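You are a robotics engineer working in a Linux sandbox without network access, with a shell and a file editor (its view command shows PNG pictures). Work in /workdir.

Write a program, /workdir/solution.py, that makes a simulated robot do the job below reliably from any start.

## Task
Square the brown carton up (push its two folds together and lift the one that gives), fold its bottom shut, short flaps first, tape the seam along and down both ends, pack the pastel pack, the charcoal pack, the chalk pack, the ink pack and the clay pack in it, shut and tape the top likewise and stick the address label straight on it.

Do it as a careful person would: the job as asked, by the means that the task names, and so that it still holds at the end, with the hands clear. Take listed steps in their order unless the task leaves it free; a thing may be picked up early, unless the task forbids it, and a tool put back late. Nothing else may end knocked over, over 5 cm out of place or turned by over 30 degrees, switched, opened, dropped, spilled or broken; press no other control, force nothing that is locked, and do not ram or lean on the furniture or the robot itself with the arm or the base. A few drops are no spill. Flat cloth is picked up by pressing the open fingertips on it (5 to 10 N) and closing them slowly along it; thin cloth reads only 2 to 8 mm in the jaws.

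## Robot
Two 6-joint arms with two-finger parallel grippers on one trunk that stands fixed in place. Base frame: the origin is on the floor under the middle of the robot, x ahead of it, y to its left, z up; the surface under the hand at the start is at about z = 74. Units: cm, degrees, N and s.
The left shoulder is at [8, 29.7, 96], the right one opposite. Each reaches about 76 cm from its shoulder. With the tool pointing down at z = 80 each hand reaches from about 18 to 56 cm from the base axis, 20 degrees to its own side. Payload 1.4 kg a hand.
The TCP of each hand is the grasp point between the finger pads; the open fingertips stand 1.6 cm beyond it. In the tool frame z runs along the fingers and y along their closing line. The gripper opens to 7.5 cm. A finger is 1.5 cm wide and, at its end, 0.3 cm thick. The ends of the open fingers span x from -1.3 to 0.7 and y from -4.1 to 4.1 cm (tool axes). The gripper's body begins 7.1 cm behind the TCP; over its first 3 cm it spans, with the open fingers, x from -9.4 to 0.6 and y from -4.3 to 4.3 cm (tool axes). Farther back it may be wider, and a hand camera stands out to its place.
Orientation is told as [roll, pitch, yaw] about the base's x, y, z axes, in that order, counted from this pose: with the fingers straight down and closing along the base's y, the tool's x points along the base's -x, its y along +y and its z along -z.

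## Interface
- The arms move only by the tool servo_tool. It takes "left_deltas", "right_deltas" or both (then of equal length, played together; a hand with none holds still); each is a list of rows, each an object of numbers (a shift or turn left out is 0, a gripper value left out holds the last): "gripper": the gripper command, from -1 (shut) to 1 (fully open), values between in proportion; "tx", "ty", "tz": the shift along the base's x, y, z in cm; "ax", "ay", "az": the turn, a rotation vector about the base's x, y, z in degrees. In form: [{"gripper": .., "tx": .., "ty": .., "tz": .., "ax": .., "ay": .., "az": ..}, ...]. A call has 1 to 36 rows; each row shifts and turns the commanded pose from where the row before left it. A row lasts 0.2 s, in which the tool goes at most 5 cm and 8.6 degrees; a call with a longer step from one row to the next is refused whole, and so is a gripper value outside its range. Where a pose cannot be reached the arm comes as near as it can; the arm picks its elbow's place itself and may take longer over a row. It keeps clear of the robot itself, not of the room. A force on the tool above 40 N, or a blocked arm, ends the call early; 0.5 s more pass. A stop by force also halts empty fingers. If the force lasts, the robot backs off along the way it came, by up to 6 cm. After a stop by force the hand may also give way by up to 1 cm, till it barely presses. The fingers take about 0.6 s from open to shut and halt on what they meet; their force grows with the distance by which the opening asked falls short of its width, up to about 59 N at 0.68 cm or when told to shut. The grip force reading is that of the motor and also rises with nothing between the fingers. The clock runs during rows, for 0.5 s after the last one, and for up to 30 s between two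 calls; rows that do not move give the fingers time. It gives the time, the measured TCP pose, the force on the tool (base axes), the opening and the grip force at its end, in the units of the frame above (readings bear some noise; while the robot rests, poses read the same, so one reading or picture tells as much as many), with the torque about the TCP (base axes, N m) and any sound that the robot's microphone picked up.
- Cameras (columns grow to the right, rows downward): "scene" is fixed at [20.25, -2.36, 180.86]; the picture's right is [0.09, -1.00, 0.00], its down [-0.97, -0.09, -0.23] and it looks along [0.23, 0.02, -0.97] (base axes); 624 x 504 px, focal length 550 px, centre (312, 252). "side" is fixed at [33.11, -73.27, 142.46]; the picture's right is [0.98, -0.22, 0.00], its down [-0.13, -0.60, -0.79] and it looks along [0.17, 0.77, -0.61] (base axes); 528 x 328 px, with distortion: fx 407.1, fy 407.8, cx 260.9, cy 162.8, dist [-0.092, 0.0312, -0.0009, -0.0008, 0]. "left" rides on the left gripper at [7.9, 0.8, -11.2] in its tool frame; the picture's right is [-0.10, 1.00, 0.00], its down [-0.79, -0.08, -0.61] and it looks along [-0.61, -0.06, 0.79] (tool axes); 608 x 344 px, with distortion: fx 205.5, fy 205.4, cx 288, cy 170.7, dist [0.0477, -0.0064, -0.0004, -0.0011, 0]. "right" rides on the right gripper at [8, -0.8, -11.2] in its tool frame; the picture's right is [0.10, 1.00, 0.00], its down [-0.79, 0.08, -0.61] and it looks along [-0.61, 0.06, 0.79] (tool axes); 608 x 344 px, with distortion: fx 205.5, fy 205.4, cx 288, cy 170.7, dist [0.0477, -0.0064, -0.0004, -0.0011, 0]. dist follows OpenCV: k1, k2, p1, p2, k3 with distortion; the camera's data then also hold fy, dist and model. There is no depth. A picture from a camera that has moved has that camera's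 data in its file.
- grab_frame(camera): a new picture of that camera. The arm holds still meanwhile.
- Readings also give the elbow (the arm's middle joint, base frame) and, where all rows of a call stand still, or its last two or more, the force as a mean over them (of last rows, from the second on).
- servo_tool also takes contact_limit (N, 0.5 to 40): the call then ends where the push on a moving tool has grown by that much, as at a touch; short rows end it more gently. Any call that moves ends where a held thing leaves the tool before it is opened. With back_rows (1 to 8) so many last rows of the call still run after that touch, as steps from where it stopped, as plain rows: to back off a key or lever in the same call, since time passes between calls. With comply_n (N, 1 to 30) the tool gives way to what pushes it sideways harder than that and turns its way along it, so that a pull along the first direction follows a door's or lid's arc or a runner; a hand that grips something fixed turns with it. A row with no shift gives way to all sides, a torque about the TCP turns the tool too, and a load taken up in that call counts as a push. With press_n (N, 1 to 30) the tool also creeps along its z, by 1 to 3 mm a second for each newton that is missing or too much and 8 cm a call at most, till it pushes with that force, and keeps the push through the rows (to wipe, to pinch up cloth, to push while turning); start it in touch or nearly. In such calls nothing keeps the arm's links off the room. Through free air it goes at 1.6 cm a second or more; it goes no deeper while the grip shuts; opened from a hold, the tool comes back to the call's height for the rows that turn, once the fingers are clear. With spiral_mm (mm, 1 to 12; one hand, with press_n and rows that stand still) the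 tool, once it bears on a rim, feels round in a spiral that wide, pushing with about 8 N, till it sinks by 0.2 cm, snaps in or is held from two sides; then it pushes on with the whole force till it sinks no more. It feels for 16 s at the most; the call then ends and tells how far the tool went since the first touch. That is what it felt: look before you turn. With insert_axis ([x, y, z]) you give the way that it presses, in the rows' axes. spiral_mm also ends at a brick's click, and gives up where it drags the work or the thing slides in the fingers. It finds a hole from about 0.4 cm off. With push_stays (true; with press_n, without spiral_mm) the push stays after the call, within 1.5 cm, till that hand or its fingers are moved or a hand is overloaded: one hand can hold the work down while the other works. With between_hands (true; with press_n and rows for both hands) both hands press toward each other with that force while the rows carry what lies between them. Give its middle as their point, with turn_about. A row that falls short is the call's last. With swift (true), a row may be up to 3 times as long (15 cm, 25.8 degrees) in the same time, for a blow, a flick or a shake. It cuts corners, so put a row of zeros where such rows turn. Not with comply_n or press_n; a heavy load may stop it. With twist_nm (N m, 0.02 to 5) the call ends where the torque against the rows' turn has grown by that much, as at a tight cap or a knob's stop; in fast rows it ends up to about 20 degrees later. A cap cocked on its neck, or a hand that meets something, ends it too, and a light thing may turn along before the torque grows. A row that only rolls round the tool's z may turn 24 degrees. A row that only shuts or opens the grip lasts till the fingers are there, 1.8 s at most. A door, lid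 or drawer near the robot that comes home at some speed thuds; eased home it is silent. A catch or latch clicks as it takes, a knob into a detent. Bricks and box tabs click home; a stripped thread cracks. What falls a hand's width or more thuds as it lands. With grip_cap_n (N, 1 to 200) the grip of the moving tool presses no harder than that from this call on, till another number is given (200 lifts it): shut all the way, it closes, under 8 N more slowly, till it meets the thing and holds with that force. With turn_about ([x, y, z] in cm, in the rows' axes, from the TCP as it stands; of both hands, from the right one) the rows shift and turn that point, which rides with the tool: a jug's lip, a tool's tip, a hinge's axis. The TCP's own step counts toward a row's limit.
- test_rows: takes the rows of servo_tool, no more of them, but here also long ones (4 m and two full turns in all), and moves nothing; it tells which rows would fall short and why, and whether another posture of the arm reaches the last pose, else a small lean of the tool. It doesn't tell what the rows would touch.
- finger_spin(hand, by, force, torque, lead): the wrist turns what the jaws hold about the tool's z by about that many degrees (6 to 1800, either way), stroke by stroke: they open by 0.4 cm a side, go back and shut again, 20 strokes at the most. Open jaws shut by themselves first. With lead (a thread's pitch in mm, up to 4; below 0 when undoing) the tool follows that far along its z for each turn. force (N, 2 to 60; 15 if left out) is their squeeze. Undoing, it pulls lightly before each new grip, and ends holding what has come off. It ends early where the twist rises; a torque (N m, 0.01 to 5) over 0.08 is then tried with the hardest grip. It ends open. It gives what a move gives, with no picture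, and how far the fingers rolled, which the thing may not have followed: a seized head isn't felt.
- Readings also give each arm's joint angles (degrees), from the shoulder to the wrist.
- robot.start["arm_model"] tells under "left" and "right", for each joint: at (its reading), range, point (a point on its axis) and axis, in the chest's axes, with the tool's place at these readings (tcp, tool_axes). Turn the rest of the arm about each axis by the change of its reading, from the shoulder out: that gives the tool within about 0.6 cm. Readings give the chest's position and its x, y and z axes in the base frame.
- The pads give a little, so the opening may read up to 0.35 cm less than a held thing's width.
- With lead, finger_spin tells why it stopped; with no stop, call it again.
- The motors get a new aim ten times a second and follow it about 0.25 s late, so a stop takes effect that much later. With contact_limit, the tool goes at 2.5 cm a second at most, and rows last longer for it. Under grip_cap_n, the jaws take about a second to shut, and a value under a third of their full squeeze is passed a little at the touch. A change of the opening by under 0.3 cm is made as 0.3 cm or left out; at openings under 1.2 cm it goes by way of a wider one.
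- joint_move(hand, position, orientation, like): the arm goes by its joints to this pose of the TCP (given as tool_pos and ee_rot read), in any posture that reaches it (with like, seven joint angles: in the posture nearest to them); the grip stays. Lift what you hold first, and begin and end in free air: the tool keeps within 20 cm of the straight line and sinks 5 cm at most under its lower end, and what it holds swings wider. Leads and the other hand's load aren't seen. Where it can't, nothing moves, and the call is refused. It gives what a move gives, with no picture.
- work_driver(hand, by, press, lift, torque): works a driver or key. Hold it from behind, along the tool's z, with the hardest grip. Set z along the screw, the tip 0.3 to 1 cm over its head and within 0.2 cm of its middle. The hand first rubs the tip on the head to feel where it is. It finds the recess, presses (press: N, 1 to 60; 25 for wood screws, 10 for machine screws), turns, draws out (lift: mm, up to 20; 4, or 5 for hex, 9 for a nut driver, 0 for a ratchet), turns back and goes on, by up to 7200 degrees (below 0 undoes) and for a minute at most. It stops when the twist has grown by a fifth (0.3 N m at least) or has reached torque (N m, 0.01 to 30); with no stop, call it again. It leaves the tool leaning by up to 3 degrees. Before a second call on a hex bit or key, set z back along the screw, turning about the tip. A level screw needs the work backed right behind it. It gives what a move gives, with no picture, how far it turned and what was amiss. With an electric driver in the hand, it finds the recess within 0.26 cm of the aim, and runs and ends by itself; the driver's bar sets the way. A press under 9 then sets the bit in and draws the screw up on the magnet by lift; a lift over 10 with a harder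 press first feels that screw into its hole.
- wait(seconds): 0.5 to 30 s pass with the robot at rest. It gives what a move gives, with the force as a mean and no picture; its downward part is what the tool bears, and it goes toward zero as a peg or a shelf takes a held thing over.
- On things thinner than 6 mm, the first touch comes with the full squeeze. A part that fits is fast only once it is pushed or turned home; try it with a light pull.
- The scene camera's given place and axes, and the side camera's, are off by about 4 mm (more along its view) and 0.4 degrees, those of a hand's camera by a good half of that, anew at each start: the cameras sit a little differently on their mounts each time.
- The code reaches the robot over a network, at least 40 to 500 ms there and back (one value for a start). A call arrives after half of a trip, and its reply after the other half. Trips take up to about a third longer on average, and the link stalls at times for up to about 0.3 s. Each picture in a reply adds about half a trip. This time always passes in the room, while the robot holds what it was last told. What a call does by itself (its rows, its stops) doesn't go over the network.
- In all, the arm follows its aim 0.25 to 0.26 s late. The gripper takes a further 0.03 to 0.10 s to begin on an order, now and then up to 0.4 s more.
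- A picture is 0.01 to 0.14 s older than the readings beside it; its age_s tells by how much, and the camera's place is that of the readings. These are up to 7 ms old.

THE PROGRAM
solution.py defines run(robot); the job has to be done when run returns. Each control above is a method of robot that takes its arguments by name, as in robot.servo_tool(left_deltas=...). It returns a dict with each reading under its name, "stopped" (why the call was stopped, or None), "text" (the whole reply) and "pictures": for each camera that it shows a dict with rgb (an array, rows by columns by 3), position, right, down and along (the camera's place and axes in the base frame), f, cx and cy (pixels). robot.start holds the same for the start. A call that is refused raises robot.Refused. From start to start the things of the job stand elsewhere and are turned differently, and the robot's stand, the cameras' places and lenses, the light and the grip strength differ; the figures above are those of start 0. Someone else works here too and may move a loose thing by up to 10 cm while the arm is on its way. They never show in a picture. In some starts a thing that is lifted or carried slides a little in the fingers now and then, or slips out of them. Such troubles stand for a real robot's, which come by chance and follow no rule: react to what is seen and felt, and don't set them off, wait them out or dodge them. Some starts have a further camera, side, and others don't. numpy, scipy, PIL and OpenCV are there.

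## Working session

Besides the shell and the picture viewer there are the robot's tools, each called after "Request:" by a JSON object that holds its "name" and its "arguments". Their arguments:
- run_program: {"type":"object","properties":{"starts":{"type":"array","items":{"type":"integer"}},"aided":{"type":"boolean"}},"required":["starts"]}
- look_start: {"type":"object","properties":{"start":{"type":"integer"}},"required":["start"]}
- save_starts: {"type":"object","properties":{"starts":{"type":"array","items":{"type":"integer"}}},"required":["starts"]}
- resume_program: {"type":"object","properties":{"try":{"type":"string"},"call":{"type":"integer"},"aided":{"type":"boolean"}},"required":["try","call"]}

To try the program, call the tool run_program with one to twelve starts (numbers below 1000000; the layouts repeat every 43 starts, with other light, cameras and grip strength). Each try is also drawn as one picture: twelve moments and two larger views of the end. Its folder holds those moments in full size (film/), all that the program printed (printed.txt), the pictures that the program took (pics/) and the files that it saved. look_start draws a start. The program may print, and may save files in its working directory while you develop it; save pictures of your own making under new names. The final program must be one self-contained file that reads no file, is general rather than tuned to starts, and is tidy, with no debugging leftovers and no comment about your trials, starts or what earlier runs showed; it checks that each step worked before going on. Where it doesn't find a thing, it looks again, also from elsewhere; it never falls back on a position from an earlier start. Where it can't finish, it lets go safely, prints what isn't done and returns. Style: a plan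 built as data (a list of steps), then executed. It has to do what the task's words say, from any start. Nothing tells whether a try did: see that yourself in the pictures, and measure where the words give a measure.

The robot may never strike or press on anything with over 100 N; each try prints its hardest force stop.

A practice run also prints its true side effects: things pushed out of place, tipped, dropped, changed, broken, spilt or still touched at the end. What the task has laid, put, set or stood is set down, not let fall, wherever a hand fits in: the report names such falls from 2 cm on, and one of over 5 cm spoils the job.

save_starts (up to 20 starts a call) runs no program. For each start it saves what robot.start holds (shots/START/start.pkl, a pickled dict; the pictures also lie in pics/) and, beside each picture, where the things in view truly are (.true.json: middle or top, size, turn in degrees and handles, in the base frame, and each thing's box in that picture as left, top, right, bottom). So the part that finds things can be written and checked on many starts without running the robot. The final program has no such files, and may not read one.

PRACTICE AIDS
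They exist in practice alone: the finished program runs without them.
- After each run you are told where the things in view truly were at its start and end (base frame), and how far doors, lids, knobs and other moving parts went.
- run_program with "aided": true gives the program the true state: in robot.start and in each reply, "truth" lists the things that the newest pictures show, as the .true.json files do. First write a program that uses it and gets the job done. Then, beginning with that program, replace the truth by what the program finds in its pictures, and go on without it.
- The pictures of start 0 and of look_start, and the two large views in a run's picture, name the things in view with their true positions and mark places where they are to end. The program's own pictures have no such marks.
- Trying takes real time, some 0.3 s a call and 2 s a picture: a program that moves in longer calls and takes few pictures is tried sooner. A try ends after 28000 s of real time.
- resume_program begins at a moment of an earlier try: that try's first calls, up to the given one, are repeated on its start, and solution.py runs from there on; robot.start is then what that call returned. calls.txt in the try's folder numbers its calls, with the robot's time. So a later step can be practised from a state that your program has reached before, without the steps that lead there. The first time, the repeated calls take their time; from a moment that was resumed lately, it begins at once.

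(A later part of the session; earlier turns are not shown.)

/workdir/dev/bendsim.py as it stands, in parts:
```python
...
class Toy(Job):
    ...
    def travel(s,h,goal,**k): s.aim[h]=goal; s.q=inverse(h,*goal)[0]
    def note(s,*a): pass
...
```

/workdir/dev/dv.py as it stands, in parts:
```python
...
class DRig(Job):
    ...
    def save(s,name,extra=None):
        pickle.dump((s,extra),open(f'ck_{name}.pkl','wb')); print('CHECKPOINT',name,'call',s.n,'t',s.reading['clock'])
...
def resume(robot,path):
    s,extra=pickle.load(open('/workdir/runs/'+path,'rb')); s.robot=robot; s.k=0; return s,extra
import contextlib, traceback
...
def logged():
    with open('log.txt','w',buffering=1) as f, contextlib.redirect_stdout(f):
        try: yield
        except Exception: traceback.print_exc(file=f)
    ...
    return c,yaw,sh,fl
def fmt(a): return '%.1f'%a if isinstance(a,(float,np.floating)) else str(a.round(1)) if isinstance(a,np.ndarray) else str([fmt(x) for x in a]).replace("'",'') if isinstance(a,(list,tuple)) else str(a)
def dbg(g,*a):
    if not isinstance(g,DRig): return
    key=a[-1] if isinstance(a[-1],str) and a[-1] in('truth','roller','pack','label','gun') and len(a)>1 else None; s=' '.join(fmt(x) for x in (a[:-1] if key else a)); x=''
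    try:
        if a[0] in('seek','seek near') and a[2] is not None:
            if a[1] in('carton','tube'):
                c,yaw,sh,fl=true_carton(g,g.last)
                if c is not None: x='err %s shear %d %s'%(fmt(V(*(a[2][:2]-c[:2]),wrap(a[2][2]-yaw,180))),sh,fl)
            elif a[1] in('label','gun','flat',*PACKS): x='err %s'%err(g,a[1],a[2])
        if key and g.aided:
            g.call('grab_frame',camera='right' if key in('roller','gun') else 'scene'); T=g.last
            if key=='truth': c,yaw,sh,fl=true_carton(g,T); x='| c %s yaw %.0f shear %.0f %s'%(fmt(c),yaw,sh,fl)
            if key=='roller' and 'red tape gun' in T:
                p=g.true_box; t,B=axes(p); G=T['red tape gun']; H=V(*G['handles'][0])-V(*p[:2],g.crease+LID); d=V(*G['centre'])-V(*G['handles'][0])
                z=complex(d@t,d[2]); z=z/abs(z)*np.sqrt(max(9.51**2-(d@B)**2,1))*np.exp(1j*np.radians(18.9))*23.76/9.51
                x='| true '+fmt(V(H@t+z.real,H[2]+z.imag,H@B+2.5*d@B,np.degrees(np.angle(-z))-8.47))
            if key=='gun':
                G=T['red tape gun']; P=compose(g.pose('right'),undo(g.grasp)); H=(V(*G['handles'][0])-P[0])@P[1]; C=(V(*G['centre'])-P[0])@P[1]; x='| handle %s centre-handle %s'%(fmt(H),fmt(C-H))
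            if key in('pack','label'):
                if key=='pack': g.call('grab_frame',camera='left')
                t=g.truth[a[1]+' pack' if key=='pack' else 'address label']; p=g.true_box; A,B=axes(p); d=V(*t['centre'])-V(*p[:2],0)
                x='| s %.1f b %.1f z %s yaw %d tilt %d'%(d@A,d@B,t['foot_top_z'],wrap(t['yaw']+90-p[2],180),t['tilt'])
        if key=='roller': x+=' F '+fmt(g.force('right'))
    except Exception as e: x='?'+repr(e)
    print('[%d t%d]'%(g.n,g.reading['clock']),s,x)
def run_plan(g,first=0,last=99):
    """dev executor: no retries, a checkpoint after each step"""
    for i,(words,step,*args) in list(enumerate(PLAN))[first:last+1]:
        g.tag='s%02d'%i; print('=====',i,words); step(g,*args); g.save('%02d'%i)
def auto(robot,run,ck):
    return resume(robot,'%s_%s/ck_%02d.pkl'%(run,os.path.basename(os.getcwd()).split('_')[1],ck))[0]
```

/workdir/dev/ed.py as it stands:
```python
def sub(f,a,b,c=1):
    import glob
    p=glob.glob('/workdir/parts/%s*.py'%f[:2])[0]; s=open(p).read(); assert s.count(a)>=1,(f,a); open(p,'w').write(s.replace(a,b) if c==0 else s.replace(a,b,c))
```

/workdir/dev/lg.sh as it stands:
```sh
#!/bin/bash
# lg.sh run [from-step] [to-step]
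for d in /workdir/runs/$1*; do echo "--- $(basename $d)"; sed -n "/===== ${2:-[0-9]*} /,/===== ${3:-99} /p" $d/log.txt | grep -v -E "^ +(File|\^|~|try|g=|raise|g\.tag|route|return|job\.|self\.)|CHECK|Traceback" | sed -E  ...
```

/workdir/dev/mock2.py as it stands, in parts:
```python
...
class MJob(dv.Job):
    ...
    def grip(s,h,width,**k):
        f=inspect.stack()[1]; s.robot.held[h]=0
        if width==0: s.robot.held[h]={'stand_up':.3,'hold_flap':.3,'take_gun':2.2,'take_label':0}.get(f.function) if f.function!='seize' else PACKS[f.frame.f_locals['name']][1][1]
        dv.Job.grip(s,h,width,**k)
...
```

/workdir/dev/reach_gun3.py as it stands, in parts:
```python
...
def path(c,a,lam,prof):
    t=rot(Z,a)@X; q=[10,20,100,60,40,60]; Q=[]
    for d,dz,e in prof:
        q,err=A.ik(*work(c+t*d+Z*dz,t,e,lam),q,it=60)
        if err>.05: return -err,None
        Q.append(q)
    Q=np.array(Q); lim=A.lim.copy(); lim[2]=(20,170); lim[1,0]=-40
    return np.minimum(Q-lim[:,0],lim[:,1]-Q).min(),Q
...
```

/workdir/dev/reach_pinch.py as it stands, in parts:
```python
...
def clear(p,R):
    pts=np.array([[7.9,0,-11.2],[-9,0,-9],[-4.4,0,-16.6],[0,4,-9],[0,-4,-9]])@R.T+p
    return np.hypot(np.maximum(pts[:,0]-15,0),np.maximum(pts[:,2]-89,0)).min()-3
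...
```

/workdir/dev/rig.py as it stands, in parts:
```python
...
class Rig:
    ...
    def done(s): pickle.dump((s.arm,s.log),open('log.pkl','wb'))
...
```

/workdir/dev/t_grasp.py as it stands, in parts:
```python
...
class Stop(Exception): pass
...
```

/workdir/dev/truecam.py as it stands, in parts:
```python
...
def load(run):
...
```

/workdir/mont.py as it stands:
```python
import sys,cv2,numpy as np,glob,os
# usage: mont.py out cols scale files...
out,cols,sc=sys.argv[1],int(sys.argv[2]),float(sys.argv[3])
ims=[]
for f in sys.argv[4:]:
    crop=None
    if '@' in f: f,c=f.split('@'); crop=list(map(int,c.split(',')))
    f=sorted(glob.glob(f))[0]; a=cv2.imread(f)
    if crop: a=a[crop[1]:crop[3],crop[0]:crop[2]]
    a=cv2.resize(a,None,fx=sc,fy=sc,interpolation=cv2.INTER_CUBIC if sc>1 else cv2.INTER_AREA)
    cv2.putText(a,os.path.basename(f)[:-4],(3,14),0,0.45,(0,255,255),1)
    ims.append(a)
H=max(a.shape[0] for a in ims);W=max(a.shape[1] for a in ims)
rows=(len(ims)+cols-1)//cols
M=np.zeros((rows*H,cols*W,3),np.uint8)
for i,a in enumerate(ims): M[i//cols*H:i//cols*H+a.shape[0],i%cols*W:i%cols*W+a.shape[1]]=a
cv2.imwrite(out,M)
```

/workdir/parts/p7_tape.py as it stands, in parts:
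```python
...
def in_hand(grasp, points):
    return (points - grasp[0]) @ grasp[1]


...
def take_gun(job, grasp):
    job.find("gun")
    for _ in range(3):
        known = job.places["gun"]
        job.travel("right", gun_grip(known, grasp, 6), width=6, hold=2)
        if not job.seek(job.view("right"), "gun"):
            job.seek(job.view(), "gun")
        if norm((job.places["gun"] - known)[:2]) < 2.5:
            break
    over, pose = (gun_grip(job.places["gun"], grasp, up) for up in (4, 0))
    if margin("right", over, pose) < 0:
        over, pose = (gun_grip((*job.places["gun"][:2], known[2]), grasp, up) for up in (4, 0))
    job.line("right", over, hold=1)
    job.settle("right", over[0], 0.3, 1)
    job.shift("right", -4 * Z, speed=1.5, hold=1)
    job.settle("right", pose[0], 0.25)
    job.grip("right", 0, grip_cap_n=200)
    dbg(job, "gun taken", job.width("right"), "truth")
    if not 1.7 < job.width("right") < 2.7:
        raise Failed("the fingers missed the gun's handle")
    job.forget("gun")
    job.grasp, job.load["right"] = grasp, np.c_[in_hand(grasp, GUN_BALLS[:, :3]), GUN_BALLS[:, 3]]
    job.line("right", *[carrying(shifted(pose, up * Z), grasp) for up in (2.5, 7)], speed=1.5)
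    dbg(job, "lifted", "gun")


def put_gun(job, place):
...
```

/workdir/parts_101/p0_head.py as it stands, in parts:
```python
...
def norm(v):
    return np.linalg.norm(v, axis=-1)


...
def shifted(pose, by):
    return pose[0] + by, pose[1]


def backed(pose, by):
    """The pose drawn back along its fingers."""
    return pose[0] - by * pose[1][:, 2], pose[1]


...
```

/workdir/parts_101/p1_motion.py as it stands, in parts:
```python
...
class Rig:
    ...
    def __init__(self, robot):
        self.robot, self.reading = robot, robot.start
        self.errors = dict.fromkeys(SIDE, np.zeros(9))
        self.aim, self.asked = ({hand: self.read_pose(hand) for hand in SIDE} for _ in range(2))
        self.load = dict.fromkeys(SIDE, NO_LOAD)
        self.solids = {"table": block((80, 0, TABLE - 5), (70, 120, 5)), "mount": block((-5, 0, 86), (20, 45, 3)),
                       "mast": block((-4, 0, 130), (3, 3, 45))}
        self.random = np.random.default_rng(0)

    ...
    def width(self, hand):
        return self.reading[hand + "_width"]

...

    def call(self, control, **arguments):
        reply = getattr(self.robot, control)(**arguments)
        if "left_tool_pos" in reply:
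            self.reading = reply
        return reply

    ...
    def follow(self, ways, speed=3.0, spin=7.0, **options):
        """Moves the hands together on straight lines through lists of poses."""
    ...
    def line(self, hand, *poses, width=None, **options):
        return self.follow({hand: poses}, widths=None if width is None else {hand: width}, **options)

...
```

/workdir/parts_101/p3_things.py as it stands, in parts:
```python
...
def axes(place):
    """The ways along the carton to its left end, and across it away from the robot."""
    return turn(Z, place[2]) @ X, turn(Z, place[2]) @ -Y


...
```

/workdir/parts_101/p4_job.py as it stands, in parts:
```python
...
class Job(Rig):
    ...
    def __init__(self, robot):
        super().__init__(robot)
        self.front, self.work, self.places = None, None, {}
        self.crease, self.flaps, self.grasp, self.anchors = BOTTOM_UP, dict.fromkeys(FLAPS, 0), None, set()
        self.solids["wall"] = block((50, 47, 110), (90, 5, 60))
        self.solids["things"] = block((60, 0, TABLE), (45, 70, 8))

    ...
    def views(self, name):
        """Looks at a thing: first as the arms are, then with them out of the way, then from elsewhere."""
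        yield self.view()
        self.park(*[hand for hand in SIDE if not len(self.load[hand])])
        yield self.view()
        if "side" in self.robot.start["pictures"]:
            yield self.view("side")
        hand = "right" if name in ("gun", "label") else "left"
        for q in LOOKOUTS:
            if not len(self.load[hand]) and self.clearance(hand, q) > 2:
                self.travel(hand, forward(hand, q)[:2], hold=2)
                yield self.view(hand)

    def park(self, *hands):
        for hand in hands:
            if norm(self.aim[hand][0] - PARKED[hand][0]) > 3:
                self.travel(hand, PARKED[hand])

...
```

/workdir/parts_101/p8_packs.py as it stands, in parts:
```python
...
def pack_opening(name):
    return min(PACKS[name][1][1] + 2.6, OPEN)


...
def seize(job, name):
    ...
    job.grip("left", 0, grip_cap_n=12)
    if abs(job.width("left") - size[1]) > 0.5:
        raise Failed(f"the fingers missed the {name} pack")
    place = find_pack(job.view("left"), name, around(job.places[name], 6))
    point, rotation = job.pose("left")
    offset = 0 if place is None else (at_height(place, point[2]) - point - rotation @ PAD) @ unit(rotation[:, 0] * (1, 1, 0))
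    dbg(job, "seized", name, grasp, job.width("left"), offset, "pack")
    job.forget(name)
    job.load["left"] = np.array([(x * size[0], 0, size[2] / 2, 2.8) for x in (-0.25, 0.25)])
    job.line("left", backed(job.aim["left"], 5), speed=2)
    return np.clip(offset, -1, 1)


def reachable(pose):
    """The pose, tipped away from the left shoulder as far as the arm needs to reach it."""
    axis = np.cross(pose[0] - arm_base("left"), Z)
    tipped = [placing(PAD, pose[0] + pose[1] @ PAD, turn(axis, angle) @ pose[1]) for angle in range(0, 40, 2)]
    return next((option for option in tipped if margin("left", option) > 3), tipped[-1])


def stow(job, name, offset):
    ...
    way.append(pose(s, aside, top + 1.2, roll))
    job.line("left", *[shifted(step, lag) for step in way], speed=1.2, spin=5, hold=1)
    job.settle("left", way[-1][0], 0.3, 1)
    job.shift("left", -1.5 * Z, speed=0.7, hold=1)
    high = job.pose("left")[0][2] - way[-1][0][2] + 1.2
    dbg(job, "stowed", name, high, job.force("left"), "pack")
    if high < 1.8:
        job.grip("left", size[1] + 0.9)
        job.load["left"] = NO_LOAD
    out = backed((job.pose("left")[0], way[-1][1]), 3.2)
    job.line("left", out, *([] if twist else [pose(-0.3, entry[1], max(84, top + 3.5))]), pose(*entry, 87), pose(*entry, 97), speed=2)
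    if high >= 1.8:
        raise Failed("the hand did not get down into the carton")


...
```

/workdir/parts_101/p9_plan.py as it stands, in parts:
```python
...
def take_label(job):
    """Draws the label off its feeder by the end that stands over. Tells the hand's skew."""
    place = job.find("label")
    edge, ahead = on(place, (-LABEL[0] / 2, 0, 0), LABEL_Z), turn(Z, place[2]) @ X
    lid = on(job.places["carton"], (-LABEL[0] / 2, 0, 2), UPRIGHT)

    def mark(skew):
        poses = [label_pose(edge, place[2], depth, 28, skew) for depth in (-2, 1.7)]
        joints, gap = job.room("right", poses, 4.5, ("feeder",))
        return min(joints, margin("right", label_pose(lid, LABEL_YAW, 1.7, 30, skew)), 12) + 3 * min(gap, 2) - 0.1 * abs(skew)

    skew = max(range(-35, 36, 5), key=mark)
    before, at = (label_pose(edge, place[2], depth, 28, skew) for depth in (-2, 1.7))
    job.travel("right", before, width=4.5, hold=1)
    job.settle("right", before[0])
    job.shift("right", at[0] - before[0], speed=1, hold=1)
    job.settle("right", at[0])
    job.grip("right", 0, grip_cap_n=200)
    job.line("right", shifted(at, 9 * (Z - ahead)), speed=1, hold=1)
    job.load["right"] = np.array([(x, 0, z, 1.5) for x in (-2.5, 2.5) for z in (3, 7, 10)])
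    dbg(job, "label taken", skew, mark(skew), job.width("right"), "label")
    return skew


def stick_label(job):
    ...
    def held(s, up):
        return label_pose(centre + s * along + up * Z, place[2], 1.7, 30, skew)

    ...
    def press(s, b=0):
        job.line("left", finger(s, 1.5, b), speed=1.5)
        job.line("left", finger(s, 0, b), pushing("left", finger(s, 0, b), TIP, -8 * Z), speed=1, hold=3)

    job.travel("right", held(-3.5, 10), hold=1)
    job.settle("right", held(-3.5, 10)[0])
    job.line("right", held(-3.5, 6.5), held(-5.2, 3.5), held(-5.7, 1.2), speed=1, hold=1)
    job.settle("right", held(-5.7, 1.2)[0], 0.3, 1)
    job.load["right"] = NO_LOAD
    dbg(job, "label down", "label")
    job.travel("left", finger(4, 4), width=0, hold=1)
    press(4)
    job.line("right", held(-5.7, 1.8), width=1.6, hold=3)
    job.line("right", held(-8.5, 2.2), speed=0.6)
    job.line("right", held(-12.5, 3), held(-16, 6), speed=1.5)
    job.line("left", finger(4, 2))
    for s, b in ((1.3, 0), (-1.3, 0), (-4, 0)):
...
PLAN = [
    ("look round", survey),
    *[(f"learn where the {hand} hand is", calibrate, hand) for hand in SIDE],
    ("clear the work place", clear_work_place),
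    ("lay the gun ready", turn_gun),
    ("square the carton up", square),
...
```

```bash
cd /workdir/dev; cat >> ../parts/p9_plan.py <<'E'


def let_go(job):
    """Eases every push, puts down what the hands carry, and draws them back."""
    job.follow({hand: [job.pose(hand)] for hand in SIDE}, speed=1.5, may_stop=True)
    job.anchors.clear()
    for hand in SIDE:
        if job.width(hand) < 1 and job.held[hand] != "label":
            job.hold(hand, None)
        if job.width(hand) > 0.1 and not job.held[hand]:
            job.grip(hand, min(job.width(hand) + 2, OPEN))
        if norm(job.aim[hand][0] - PARKED[hand][0]) > 3:
            job.line(hand, backed(job.aim[hand], 3), shifted(backed(job.aim[hand], 4), 5 * Z), speed=2, may_stop=True)
    if job.held["right"] == "gun":
        put_gun(job, job.places["gun rest"])
    if job.held["left"]:
        put_pack_back(job)
    job.park(*SIDE)


def attempt(job, words, step, *arguments):
    """Runs a step. Where it goes wrong, it tells the trouble."""
    try:
        step(job, *arguments)
    except Exception as trouble:
        dbg(job, "trouble")
        print(f"Could not {words}: {trouble}")
        return trouble
    return None


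def execute(job, number=0):
    """Goes through the plan, with three tries for each step. Tells what is not done."""
    tries, undone = [0] * len(PLAN), []
    while number < len(PLAN):
        dbg(job, "step", number)
        trouble = attempt(job, *PLAN[number])
        if trouble is None:
            dbg(job, "done", number)
            number += 1
            continue
        for _ in range(2):
            if attempt(job, "let go", let_go) is None:
                break
        tries[number] += 1
        back = getattr(trouble, "back", 0)
        if tries[number] < 3:
            number -= back
        else:
            last = number + 1 if back or number == len(PLAN) - 1 else len(PLAN) - ("gun rest" in job.places)
            undone += [words for words, *_ in PLAN[number:last]]
            number = last
    return undone


def run(robot):
    undone = execute(Job(robot))
    print("Not done: " + "; ".join(undone) if undone else "The carton is packed, taped and labelled.")
E
python3 - <<'E'
from ed import sub
sub('p1','''        self.load = dict.fromkeys(SIDE, NO_LOAD)
''','''        self.held, self.load = dict.fromkeys(SIDE), dict.fromkeys(SIDE, NO_LOAD)
''')
sub('p1','''    def call(self, control''','''    def hold(self, hand, name, balls=NO_LOAD):
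        """Keeps what a hand carries, and its bulk as balls in tool axes."""
        self.held[hand], self.load[hand] = name, balls

    def call(self, control''')
sub('p4','if not len(self.load[hand])])','if not self.held[hand]])')
sub('p4','if not len(self.load[hand]) and','if not self.held[hand] and')
sub('p7','''    job.grasp, job.load["right"] = grasp, np.c_[in_hand(grasp, GUN_BALLS[:, :3]), GUN_BALLS[:, 3]]
''','''    job.grasp = grasp
    job.hold("right", "gun", np.c_[in_hand(grasp, GUN_BALLS[:, :3]), GUN_BALLS[:, 3]])
''')
sub('p7','job.load["right"] = NO_LOAD','job.hold("right", None)')
sub('p8','''    job.load["left"] = np.array([(x * size[0], 0, size[2] / 2, 2.8) for x in (-0.25, 0.25)])
''','''    job.hold("left", name, np.array([(x * size[0], 0, size[2] / 2, 2.8) for x in (-0.25, 0.25)]))
    job.pack_taken_at = pose
''')
sub('p8','job.load["left"] = NO_LOAD','job.hold("left", None)')
sub('p8','''def reachable(pose):''','''def put_pack_back(job):
    name, pose = job.held["left"], job.pack_taken_at
    job.travel("left", backed(pose, 6), hold=1)
    job.line("left", backed(pose, 2), backed(pose, -0.1), speed=0.7, hold=1)
    job.grip("left", pack_opening(name))
    job.hold("left", None)
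    job.note(name, job.places[name])
    job.line("left", backed(pose, 6))


def reachable(pose):''')
sub('p4','self.front, self.work, self.places = None, None, {}','self.front, self.work, self.pack_taken_at, self.places = None, None, None, {}')
sub('p9','''job.load["right"] = np.array([(x, 0, z, 1.5) for x in (-2.5, 2.5) for z in (3, 7, 10)])''','''job.hold("right", "label", np.array([(x, 0, z, 1.5) for x in (-2.5, 2.5) for z in (3, 7, 10)]))''')
sub('p9','job.load["right"] = NO_LOAD','job.hold("right", None)')
s=open('dv.py').read()
s=s.replace('''    if not isinstance(g,DRig): return
''','''    if not isinstance(g,DRig): return
    if a[0]=='step': g.tag='s%02d'%a[1]; print('=====',a[1],PLAN[a[1]][0]); return
    if a[0]=='done':
        g.save('%02d'%a[1])
        if a[1]>=getattr(g,'until',99): raise Stop()
        return
    if a[0]=='trouble':
        t=traceback.extract_tb(sys.exc_info()[2]); print('TROUBLE [%d]'%g.n,type(sys.exc_info()[1]).__name__,' > '.join('%s:%d'%(f.name,f.lineno) for f in t[1:])); g.troubles=getattr(g,'troubles',0)+1
        if g.troubles>getattr(g,'patience',99): print(sys.exc_info()[1]); raise Stop()
        return
''')
s=s.replace('def fmt(a)','class Stop(BaseException): pass\ndef go(g,first=0,until=99,patience=99):\n    g.until,g.patience,g.troubles=until,patience,0\n    try: print("UNDONE",execute(g,first))\n    except Stop: pass\ndef fmt(a)')
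s=s.replace("s.robot=robot; s.k=0; return s,extra","s.robot=robot; s.k=0; s.__dict__.setdefault('held',dict.fromkeys(SIDE)); return s,extra")
s=s.replace("def run_plan(g","del run\ndef run_plan(g")
open('dv.py','w').write(s)
E
grep -n "load\[" ../parts/*.py | cut -c1-150; for n in 0 3 10 12 26 39; do python3 mock2.py $n $n 2>&1 | tail -1 | cut -c1-250; done
cat > ../solution.py <<'E'
import sys; sys.path.insert(0,'/workdir/dev')
from dv import *
def run(robot):
    with logged():
        g=auto(robot,'103',12); go(g,13,patience=0)
E
```

```text
../parts/p1_motion.py:153:        self.held[hand], self.load[hand] = name, balls
../parts/p1_motion.py:223:        balls = np.vstack([hand_balls(self.width(hand) if width is None else width), self.load[hand]])
../parts/p1_motion.py:229:            balls = np.vstack([hand_balls(self.width(far)), self.load[far]])
0 f28 W[40  0] t915
3 f18 W[40  0] |5 reach_folds:pastel -0.4 buckle:pastel -0.4 buckle:mount -0.2 t908
10 f33 W[42  0] t942
12 f34 W[43  0] |8 hold_flap>:mr 0.1 |10 leave_flap:mr 0.1 |11 leave:mr -0.6 |12 take_gun>:mr 0.4 t943
26 f34 W[43  0] |8 hold_flap>:mr 0.1 |10 leave_flap:mr 0.1 |11 leave:mr -0.6 |12 take_gun>:mr 0.4 t924
39 f23 W[40  0] t936
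```

Request:
{"name": "resume_program", "arguments": {"try": "103_start10", "call": 321, "aided": true}}

```text
start 10: the program ran to its end; ended at 750 s after 122 calls; force stops 0; side effects: none; picture: runs/107_start10/film.png
truly, at the start (base frame, cm): pastel pack middle [45.5, 27.9, 75.2], turned -41.0 degrees; brown carton inside top [46.0, 10.5, 81.8], turned -90.0 degrees; charcoal pack middle [39.3, 36.5, 75.1], turned 92.0 degrees; chalk pack middle [70.9, 8.3, 75.4], turned -44.0 degrees; ink pack middle [67.8, 23.8, 76.0], turned 157.0 degrees; clay pack middle [72.0, 36.3, 75.2], turned 91.0 degrees; address label middle [74.5, -16.0, 81.5], turned -90.0 degrees; brown carton back bottom flap middle [41.6, -4.5, 75.1], turned to 0.0 degrees (shut 90.0, open 0.0); brown carton right bottom flap middle [42.0, -8.0, 74.4], turned to -0.0 degrees (shut 90.0, open 0.0); brown carton back wall middle [50.5, -4.5, 75.1], turned to 178.0 degrees (shut 90.0, open 0.0); brown carton right wall middle [50.5, -8.0, 74.4], turned to 2.0 degrees (shut 90.0, open 0.0); brown carton front bottom flap middle [41.6, 10.5, 74.2], turned to 0.0 degrees (shut 90.0, open 0.0); brown carton left bottom flap middle [42.0, 14.0, 74.8], turned to 0.0 degrees (shut 90.0, open 0.0); red tape gun middle [52.4, -24.6, 76.9], turned 2.0 degrees; brown carton right top flap middle [59.0, -8.0, 74.4], turned to -0.0 degrees (shut 90.0, open 0.0); brown carton back top flap middle [59.4, -4.5, 75.1], turned to 0.0 degrees (shut 90.0, open 0.0)
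truly, at the end (base frame, cm): brown carton middle [28.0, 1.0, 79.2], turned 116.0 degrees; pastel pack middle [37.8, 5.9, 75.9], turned -151.0 degrees; brown carton inside top [34.9, 4.3, 74.8], turned 116.0 degrees; charcoal pack middle [32.5, 2.8, 75.8], turned 24.0 degrees; chalk pack middle [67.7, 11.3, 76.6], turned 136.0 degrees; ink pack middle [67.8, 23.8, 76.0], turned 157.0 degrees; clay pack middle [72.0, 36.3, 75.2], turned 91.0 degrees; address label middle [74.5, -16.0, 81.5], turned -90.0 degrees; brown carton right top flap middle [30.0, 14.6, 87.7], turned to 0.9 degrees (shut 90.0, open 0.0); brown carton front top flap middle [28.0, 1.0, 88.1], turned to -0.6 degrees (shut 90.0, open 0.0); brown carton right wall middle [30.0, 14.7, 79.2], turned to 87.6 degrees (shut 90.0, open 0.0); brown carton back top flap middle [41.5, 8.1, 88.1], turned to 1.3 degrees (shut 90.0, open 0.0); brown carton right bottom flap middle [31.7, 11.3, 74.6], turned to 90.0 degrees (shut 90.0, open 0.0); brown carton back wall middle [41.6, 8.2, 79.2], turned to 92.4 degrees (shut 90.0, open 0.0); brown carton left top flap middle [39.7, -5.6, 87.7], turned to -1.3 degrees (shut 90.0, open 0.0); brown carton front bottom flap middle [31.4, 2.7, 74.2], turned to 90.3 degrees (shut 90.0, open 0.0)
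truly, parts that move: brown carton back bottom flap turns from 90 (shut) to 0 (open) degrees: 0 at the start, 0 to 90.4 on the way, 90.3 at the end; brown carton right bottom flap turns from 90 (shut) to 0 (open) degrees: -0 at the start, -0 to 96.5 on the way, 90 at the end; brown carton back wall turns from 90 (shut) to 0 (open) degrees: 178 at the start, 92.4 to 178 on the way, 92.4 at the end; brown carton right wall turns from 90 (shut) to 0 (open) degrees: 2 at the start, 2 to 87.6 on the way, 87.6 at the end; brown carton front bottom flap turns from 90 (shut) to 0 (open) degrees: 0 at the start, 0 to 90.4 on the way, 90.3 at the end; brown carton left bottom flap turns from 90 (shut) to 0 (open) degrees: 0 at the start, 0 to 91.9 on the way, 90 at the end; brown carton right top flap turns from 90 (shut) to 0 (open) degrees: -0 at the start, -0 to 0.9 on the way, 0.9 at the end; brown carton back top flap turns from 90 (shut) to 0 (open) degrees: 0 at the start, 0 to 1.3 on the way, 1.3 at the end
```

```bash
cd /workdir; W=170 dev/lg.sh 107_start10 13 | sed -E 's/ shear [0-9]+//' | head -120
```

```text
--- 107_start10
===== 13 turn the carton back
[322 t531] seek carton [42.7 -0.2 154.2 88. ] err [-0.2 0.1 -1.8] fb90 rb96
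[325 t544] seek carton [42.7 -0.1 154.1 88. ] err [-0.1 0.2 -1.9] bb90 fb90 lb92 rb96
[332 t556] seek carton [45.2 0.4 91.2 88.3] err [-0. 0.2 -0.8] bb90 lb92 rb96
[335 t564] seek carton [45.2 0.4 91.2 88.2] err [-0. 0.2 -0.8] bb90 fb90 lb92 rb96
[342 t575] seek carton [43.4 0.4 88.6 87.9] err [-0.1 0.2 -1.4] bb90 fb90 lb92 rb96
===== 14 check the bottom's tape
[343 t575] seek carton [43.5 0.4 88.9 88.3] err [-0. 0.2 -1.1] bb90 fb90 lb92 rb96
[345 t579] left [47. 50. 51. 52. 54. 60. 6. 3. 3.] 
[347 t582] right [32. 36. 36. 37. 12. 10. 9. 4. 3.] 
[348 t582] tape [69.6 69.4 68.4 68.7 67.9 69.3 68.5 67.3 69.8 67.5] 
===== 15 turn it over
[349 t582] seek carton [43.5 0.3 88.7 88. ] err [-0. 0.1 -1.3] bb90 fb90 lb92 rb96
[352 t591] seek carton [43.5 0.3 88.6 87.7] err [-0. 0.1 -1.4] bb90 fb90 lb92 rb96
[361 t606] hung | c [42. 3. 85.7] yaw 88 lb91 rb93
[364 t612] seek carton [40.3 3.2 88.8 92.1] err [-0.3 0.1 0.8] lb90 rb93
===== 16 pack the pastel pack
[365 t612] seek pastel None 
[368 t621] seek pastel [45.5 28. 49.2] err [-0. 0. 0.2]
[369 t621] seek carton [40.3 3.2 88.8 92.7] err [-0.2 0.1 0.8] fb90 rb93
[371 t628] seek near pastel [45.3 27.6 50.4] err [-0.2 -0.4 1.4]
[379 t637] seized pastel [50.4, 0, 0] 5.6 0.0 | s 25.1 b 4.1 z [74.0, 76.4] yaw -39 tilt 0
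[382 t647] seek carton None 
[389 t656] stowed pastel 0.7 [-2.3 0.1 5.3] | s -0.4 b 2.9 z [74.7, 78.1] yaw 1 tilt 10
[393 t664] seek carton [40.4 3.2 88.9 92.7] err [-0.2 0.1 0.9] bb90 fb90 rb90
[396 t664] berth pastel [-0. 2.9] | s -0.3 b 2.6 z [74.7, 77.1] yaw 2 tilt 0
===== 17 pack the charcoal pack
[397 t664] seek charcoal None 
[399 t671] seek charcoal [39.4 36.7 180.3] err [0.1 0.2 -1.7]
[400 t671] seek carton [40.4 3.1 88.8 92.7] err [-0.2 0.1 0.8] fb90 rb90
[402 t678] seek near charcoal [39. 36.6 183.3] err [-0.3 0.1 1.3]
[408 t685] seized charcoal [363.3, 0, 0] 4.0 0.1 | s 33.7 b -2.5 z [74.0, 76.2] yaw -86 tilt 0
[411 t693] seek carton None 
[418 t703] stowed charcoal 0.6 [-0.8 1.1 1.8] | s -0.6 b -2.8 z [75.3, 78.0] yaw -2 tilt 6
[422 t711] seek carton [39.6 2.7 91.5 92.1] err [-0.3 -0. 0.5] bb90 fb90 rb90
[425 t711] berth charcoal [-0.5 -2.6] | s -0.6 b -2.8 z [74.7, 76.9] yaw -2 tilt 0
===== 18 pack the chalk pack
[426 t711] seek chalk [70.9 8.4 46.4] err [-0. 0.1 0.4]
[427 t711] seek carton [39.7 2.7 91.9 92.6] err [-0.2 -0. 0.9] bb90 fb90 rb90
[429 t719] seek near chalk [71.5 8.5 406.1] err [0.6 0.2 0.1]
[433 t733] dragged chalk [70.9 8.4 46.4] [-19. 13.6 0. ] 47.0 
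[434 t733] seek near chalk None 
[435 t733] seek chalk None 
[437 t739] seek chalk None 
[439 t743] seek chalk None 
[441 t746] seek chalk None 
[443 t749] seek chalk None 
TROUBLE [443] Failed pack:164 > seize:82 > drag:64 > seek_near:127 > find:118
the chalk is nowhere to be seen
```

```bash
cd /workdir; ls runs/107_start10/*.png | tail -12 | xargs -n1 basename | tr '\n' ' '; tail -22 runs/107_start10/calls.txt | tr '\n' ';'; python3 mont.py v/m.png 3 0.7 $(ls runs/107_start10/p*s18*.png | head -6)
```

```text
p026_s17_scene.png p027_s17_scene.png p028_s17_scene.png p029_s18_scene.png p030_s18_scene.png p031_s18_left.png p032_s18_left.png p033_s18_scene.png p034_s18_scene.png p035_s18_left.png p036_s18_left.png p037_s18_left.png 422 711.8 s grab_frame;423 712.5 s grab_frame;424 713.3 s grab_frame;425 713.6 s grab_frame;426 714.0 s grab_frame;427 714.8 s grab_frame;428 719.8 s servo_tool;429 720.1 s grab_frame;430 722.1 s servo_tool;431 726.3 s servo_tool;432 731.0 s servo_tool;433 733.4 s servo_tool;434 733.6 s grab_frame;435 734.0 s grab_frame;436 739.4 s servo_tool;437 739.6 s grab_frame;438 743.5 s servo_tool;439 743.8 s grab_frame;440 746.3 s servo_tool;441 746.6 s grab_frame;442 749.6 s servo_tool;443 749.9 s grab_frame;
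```

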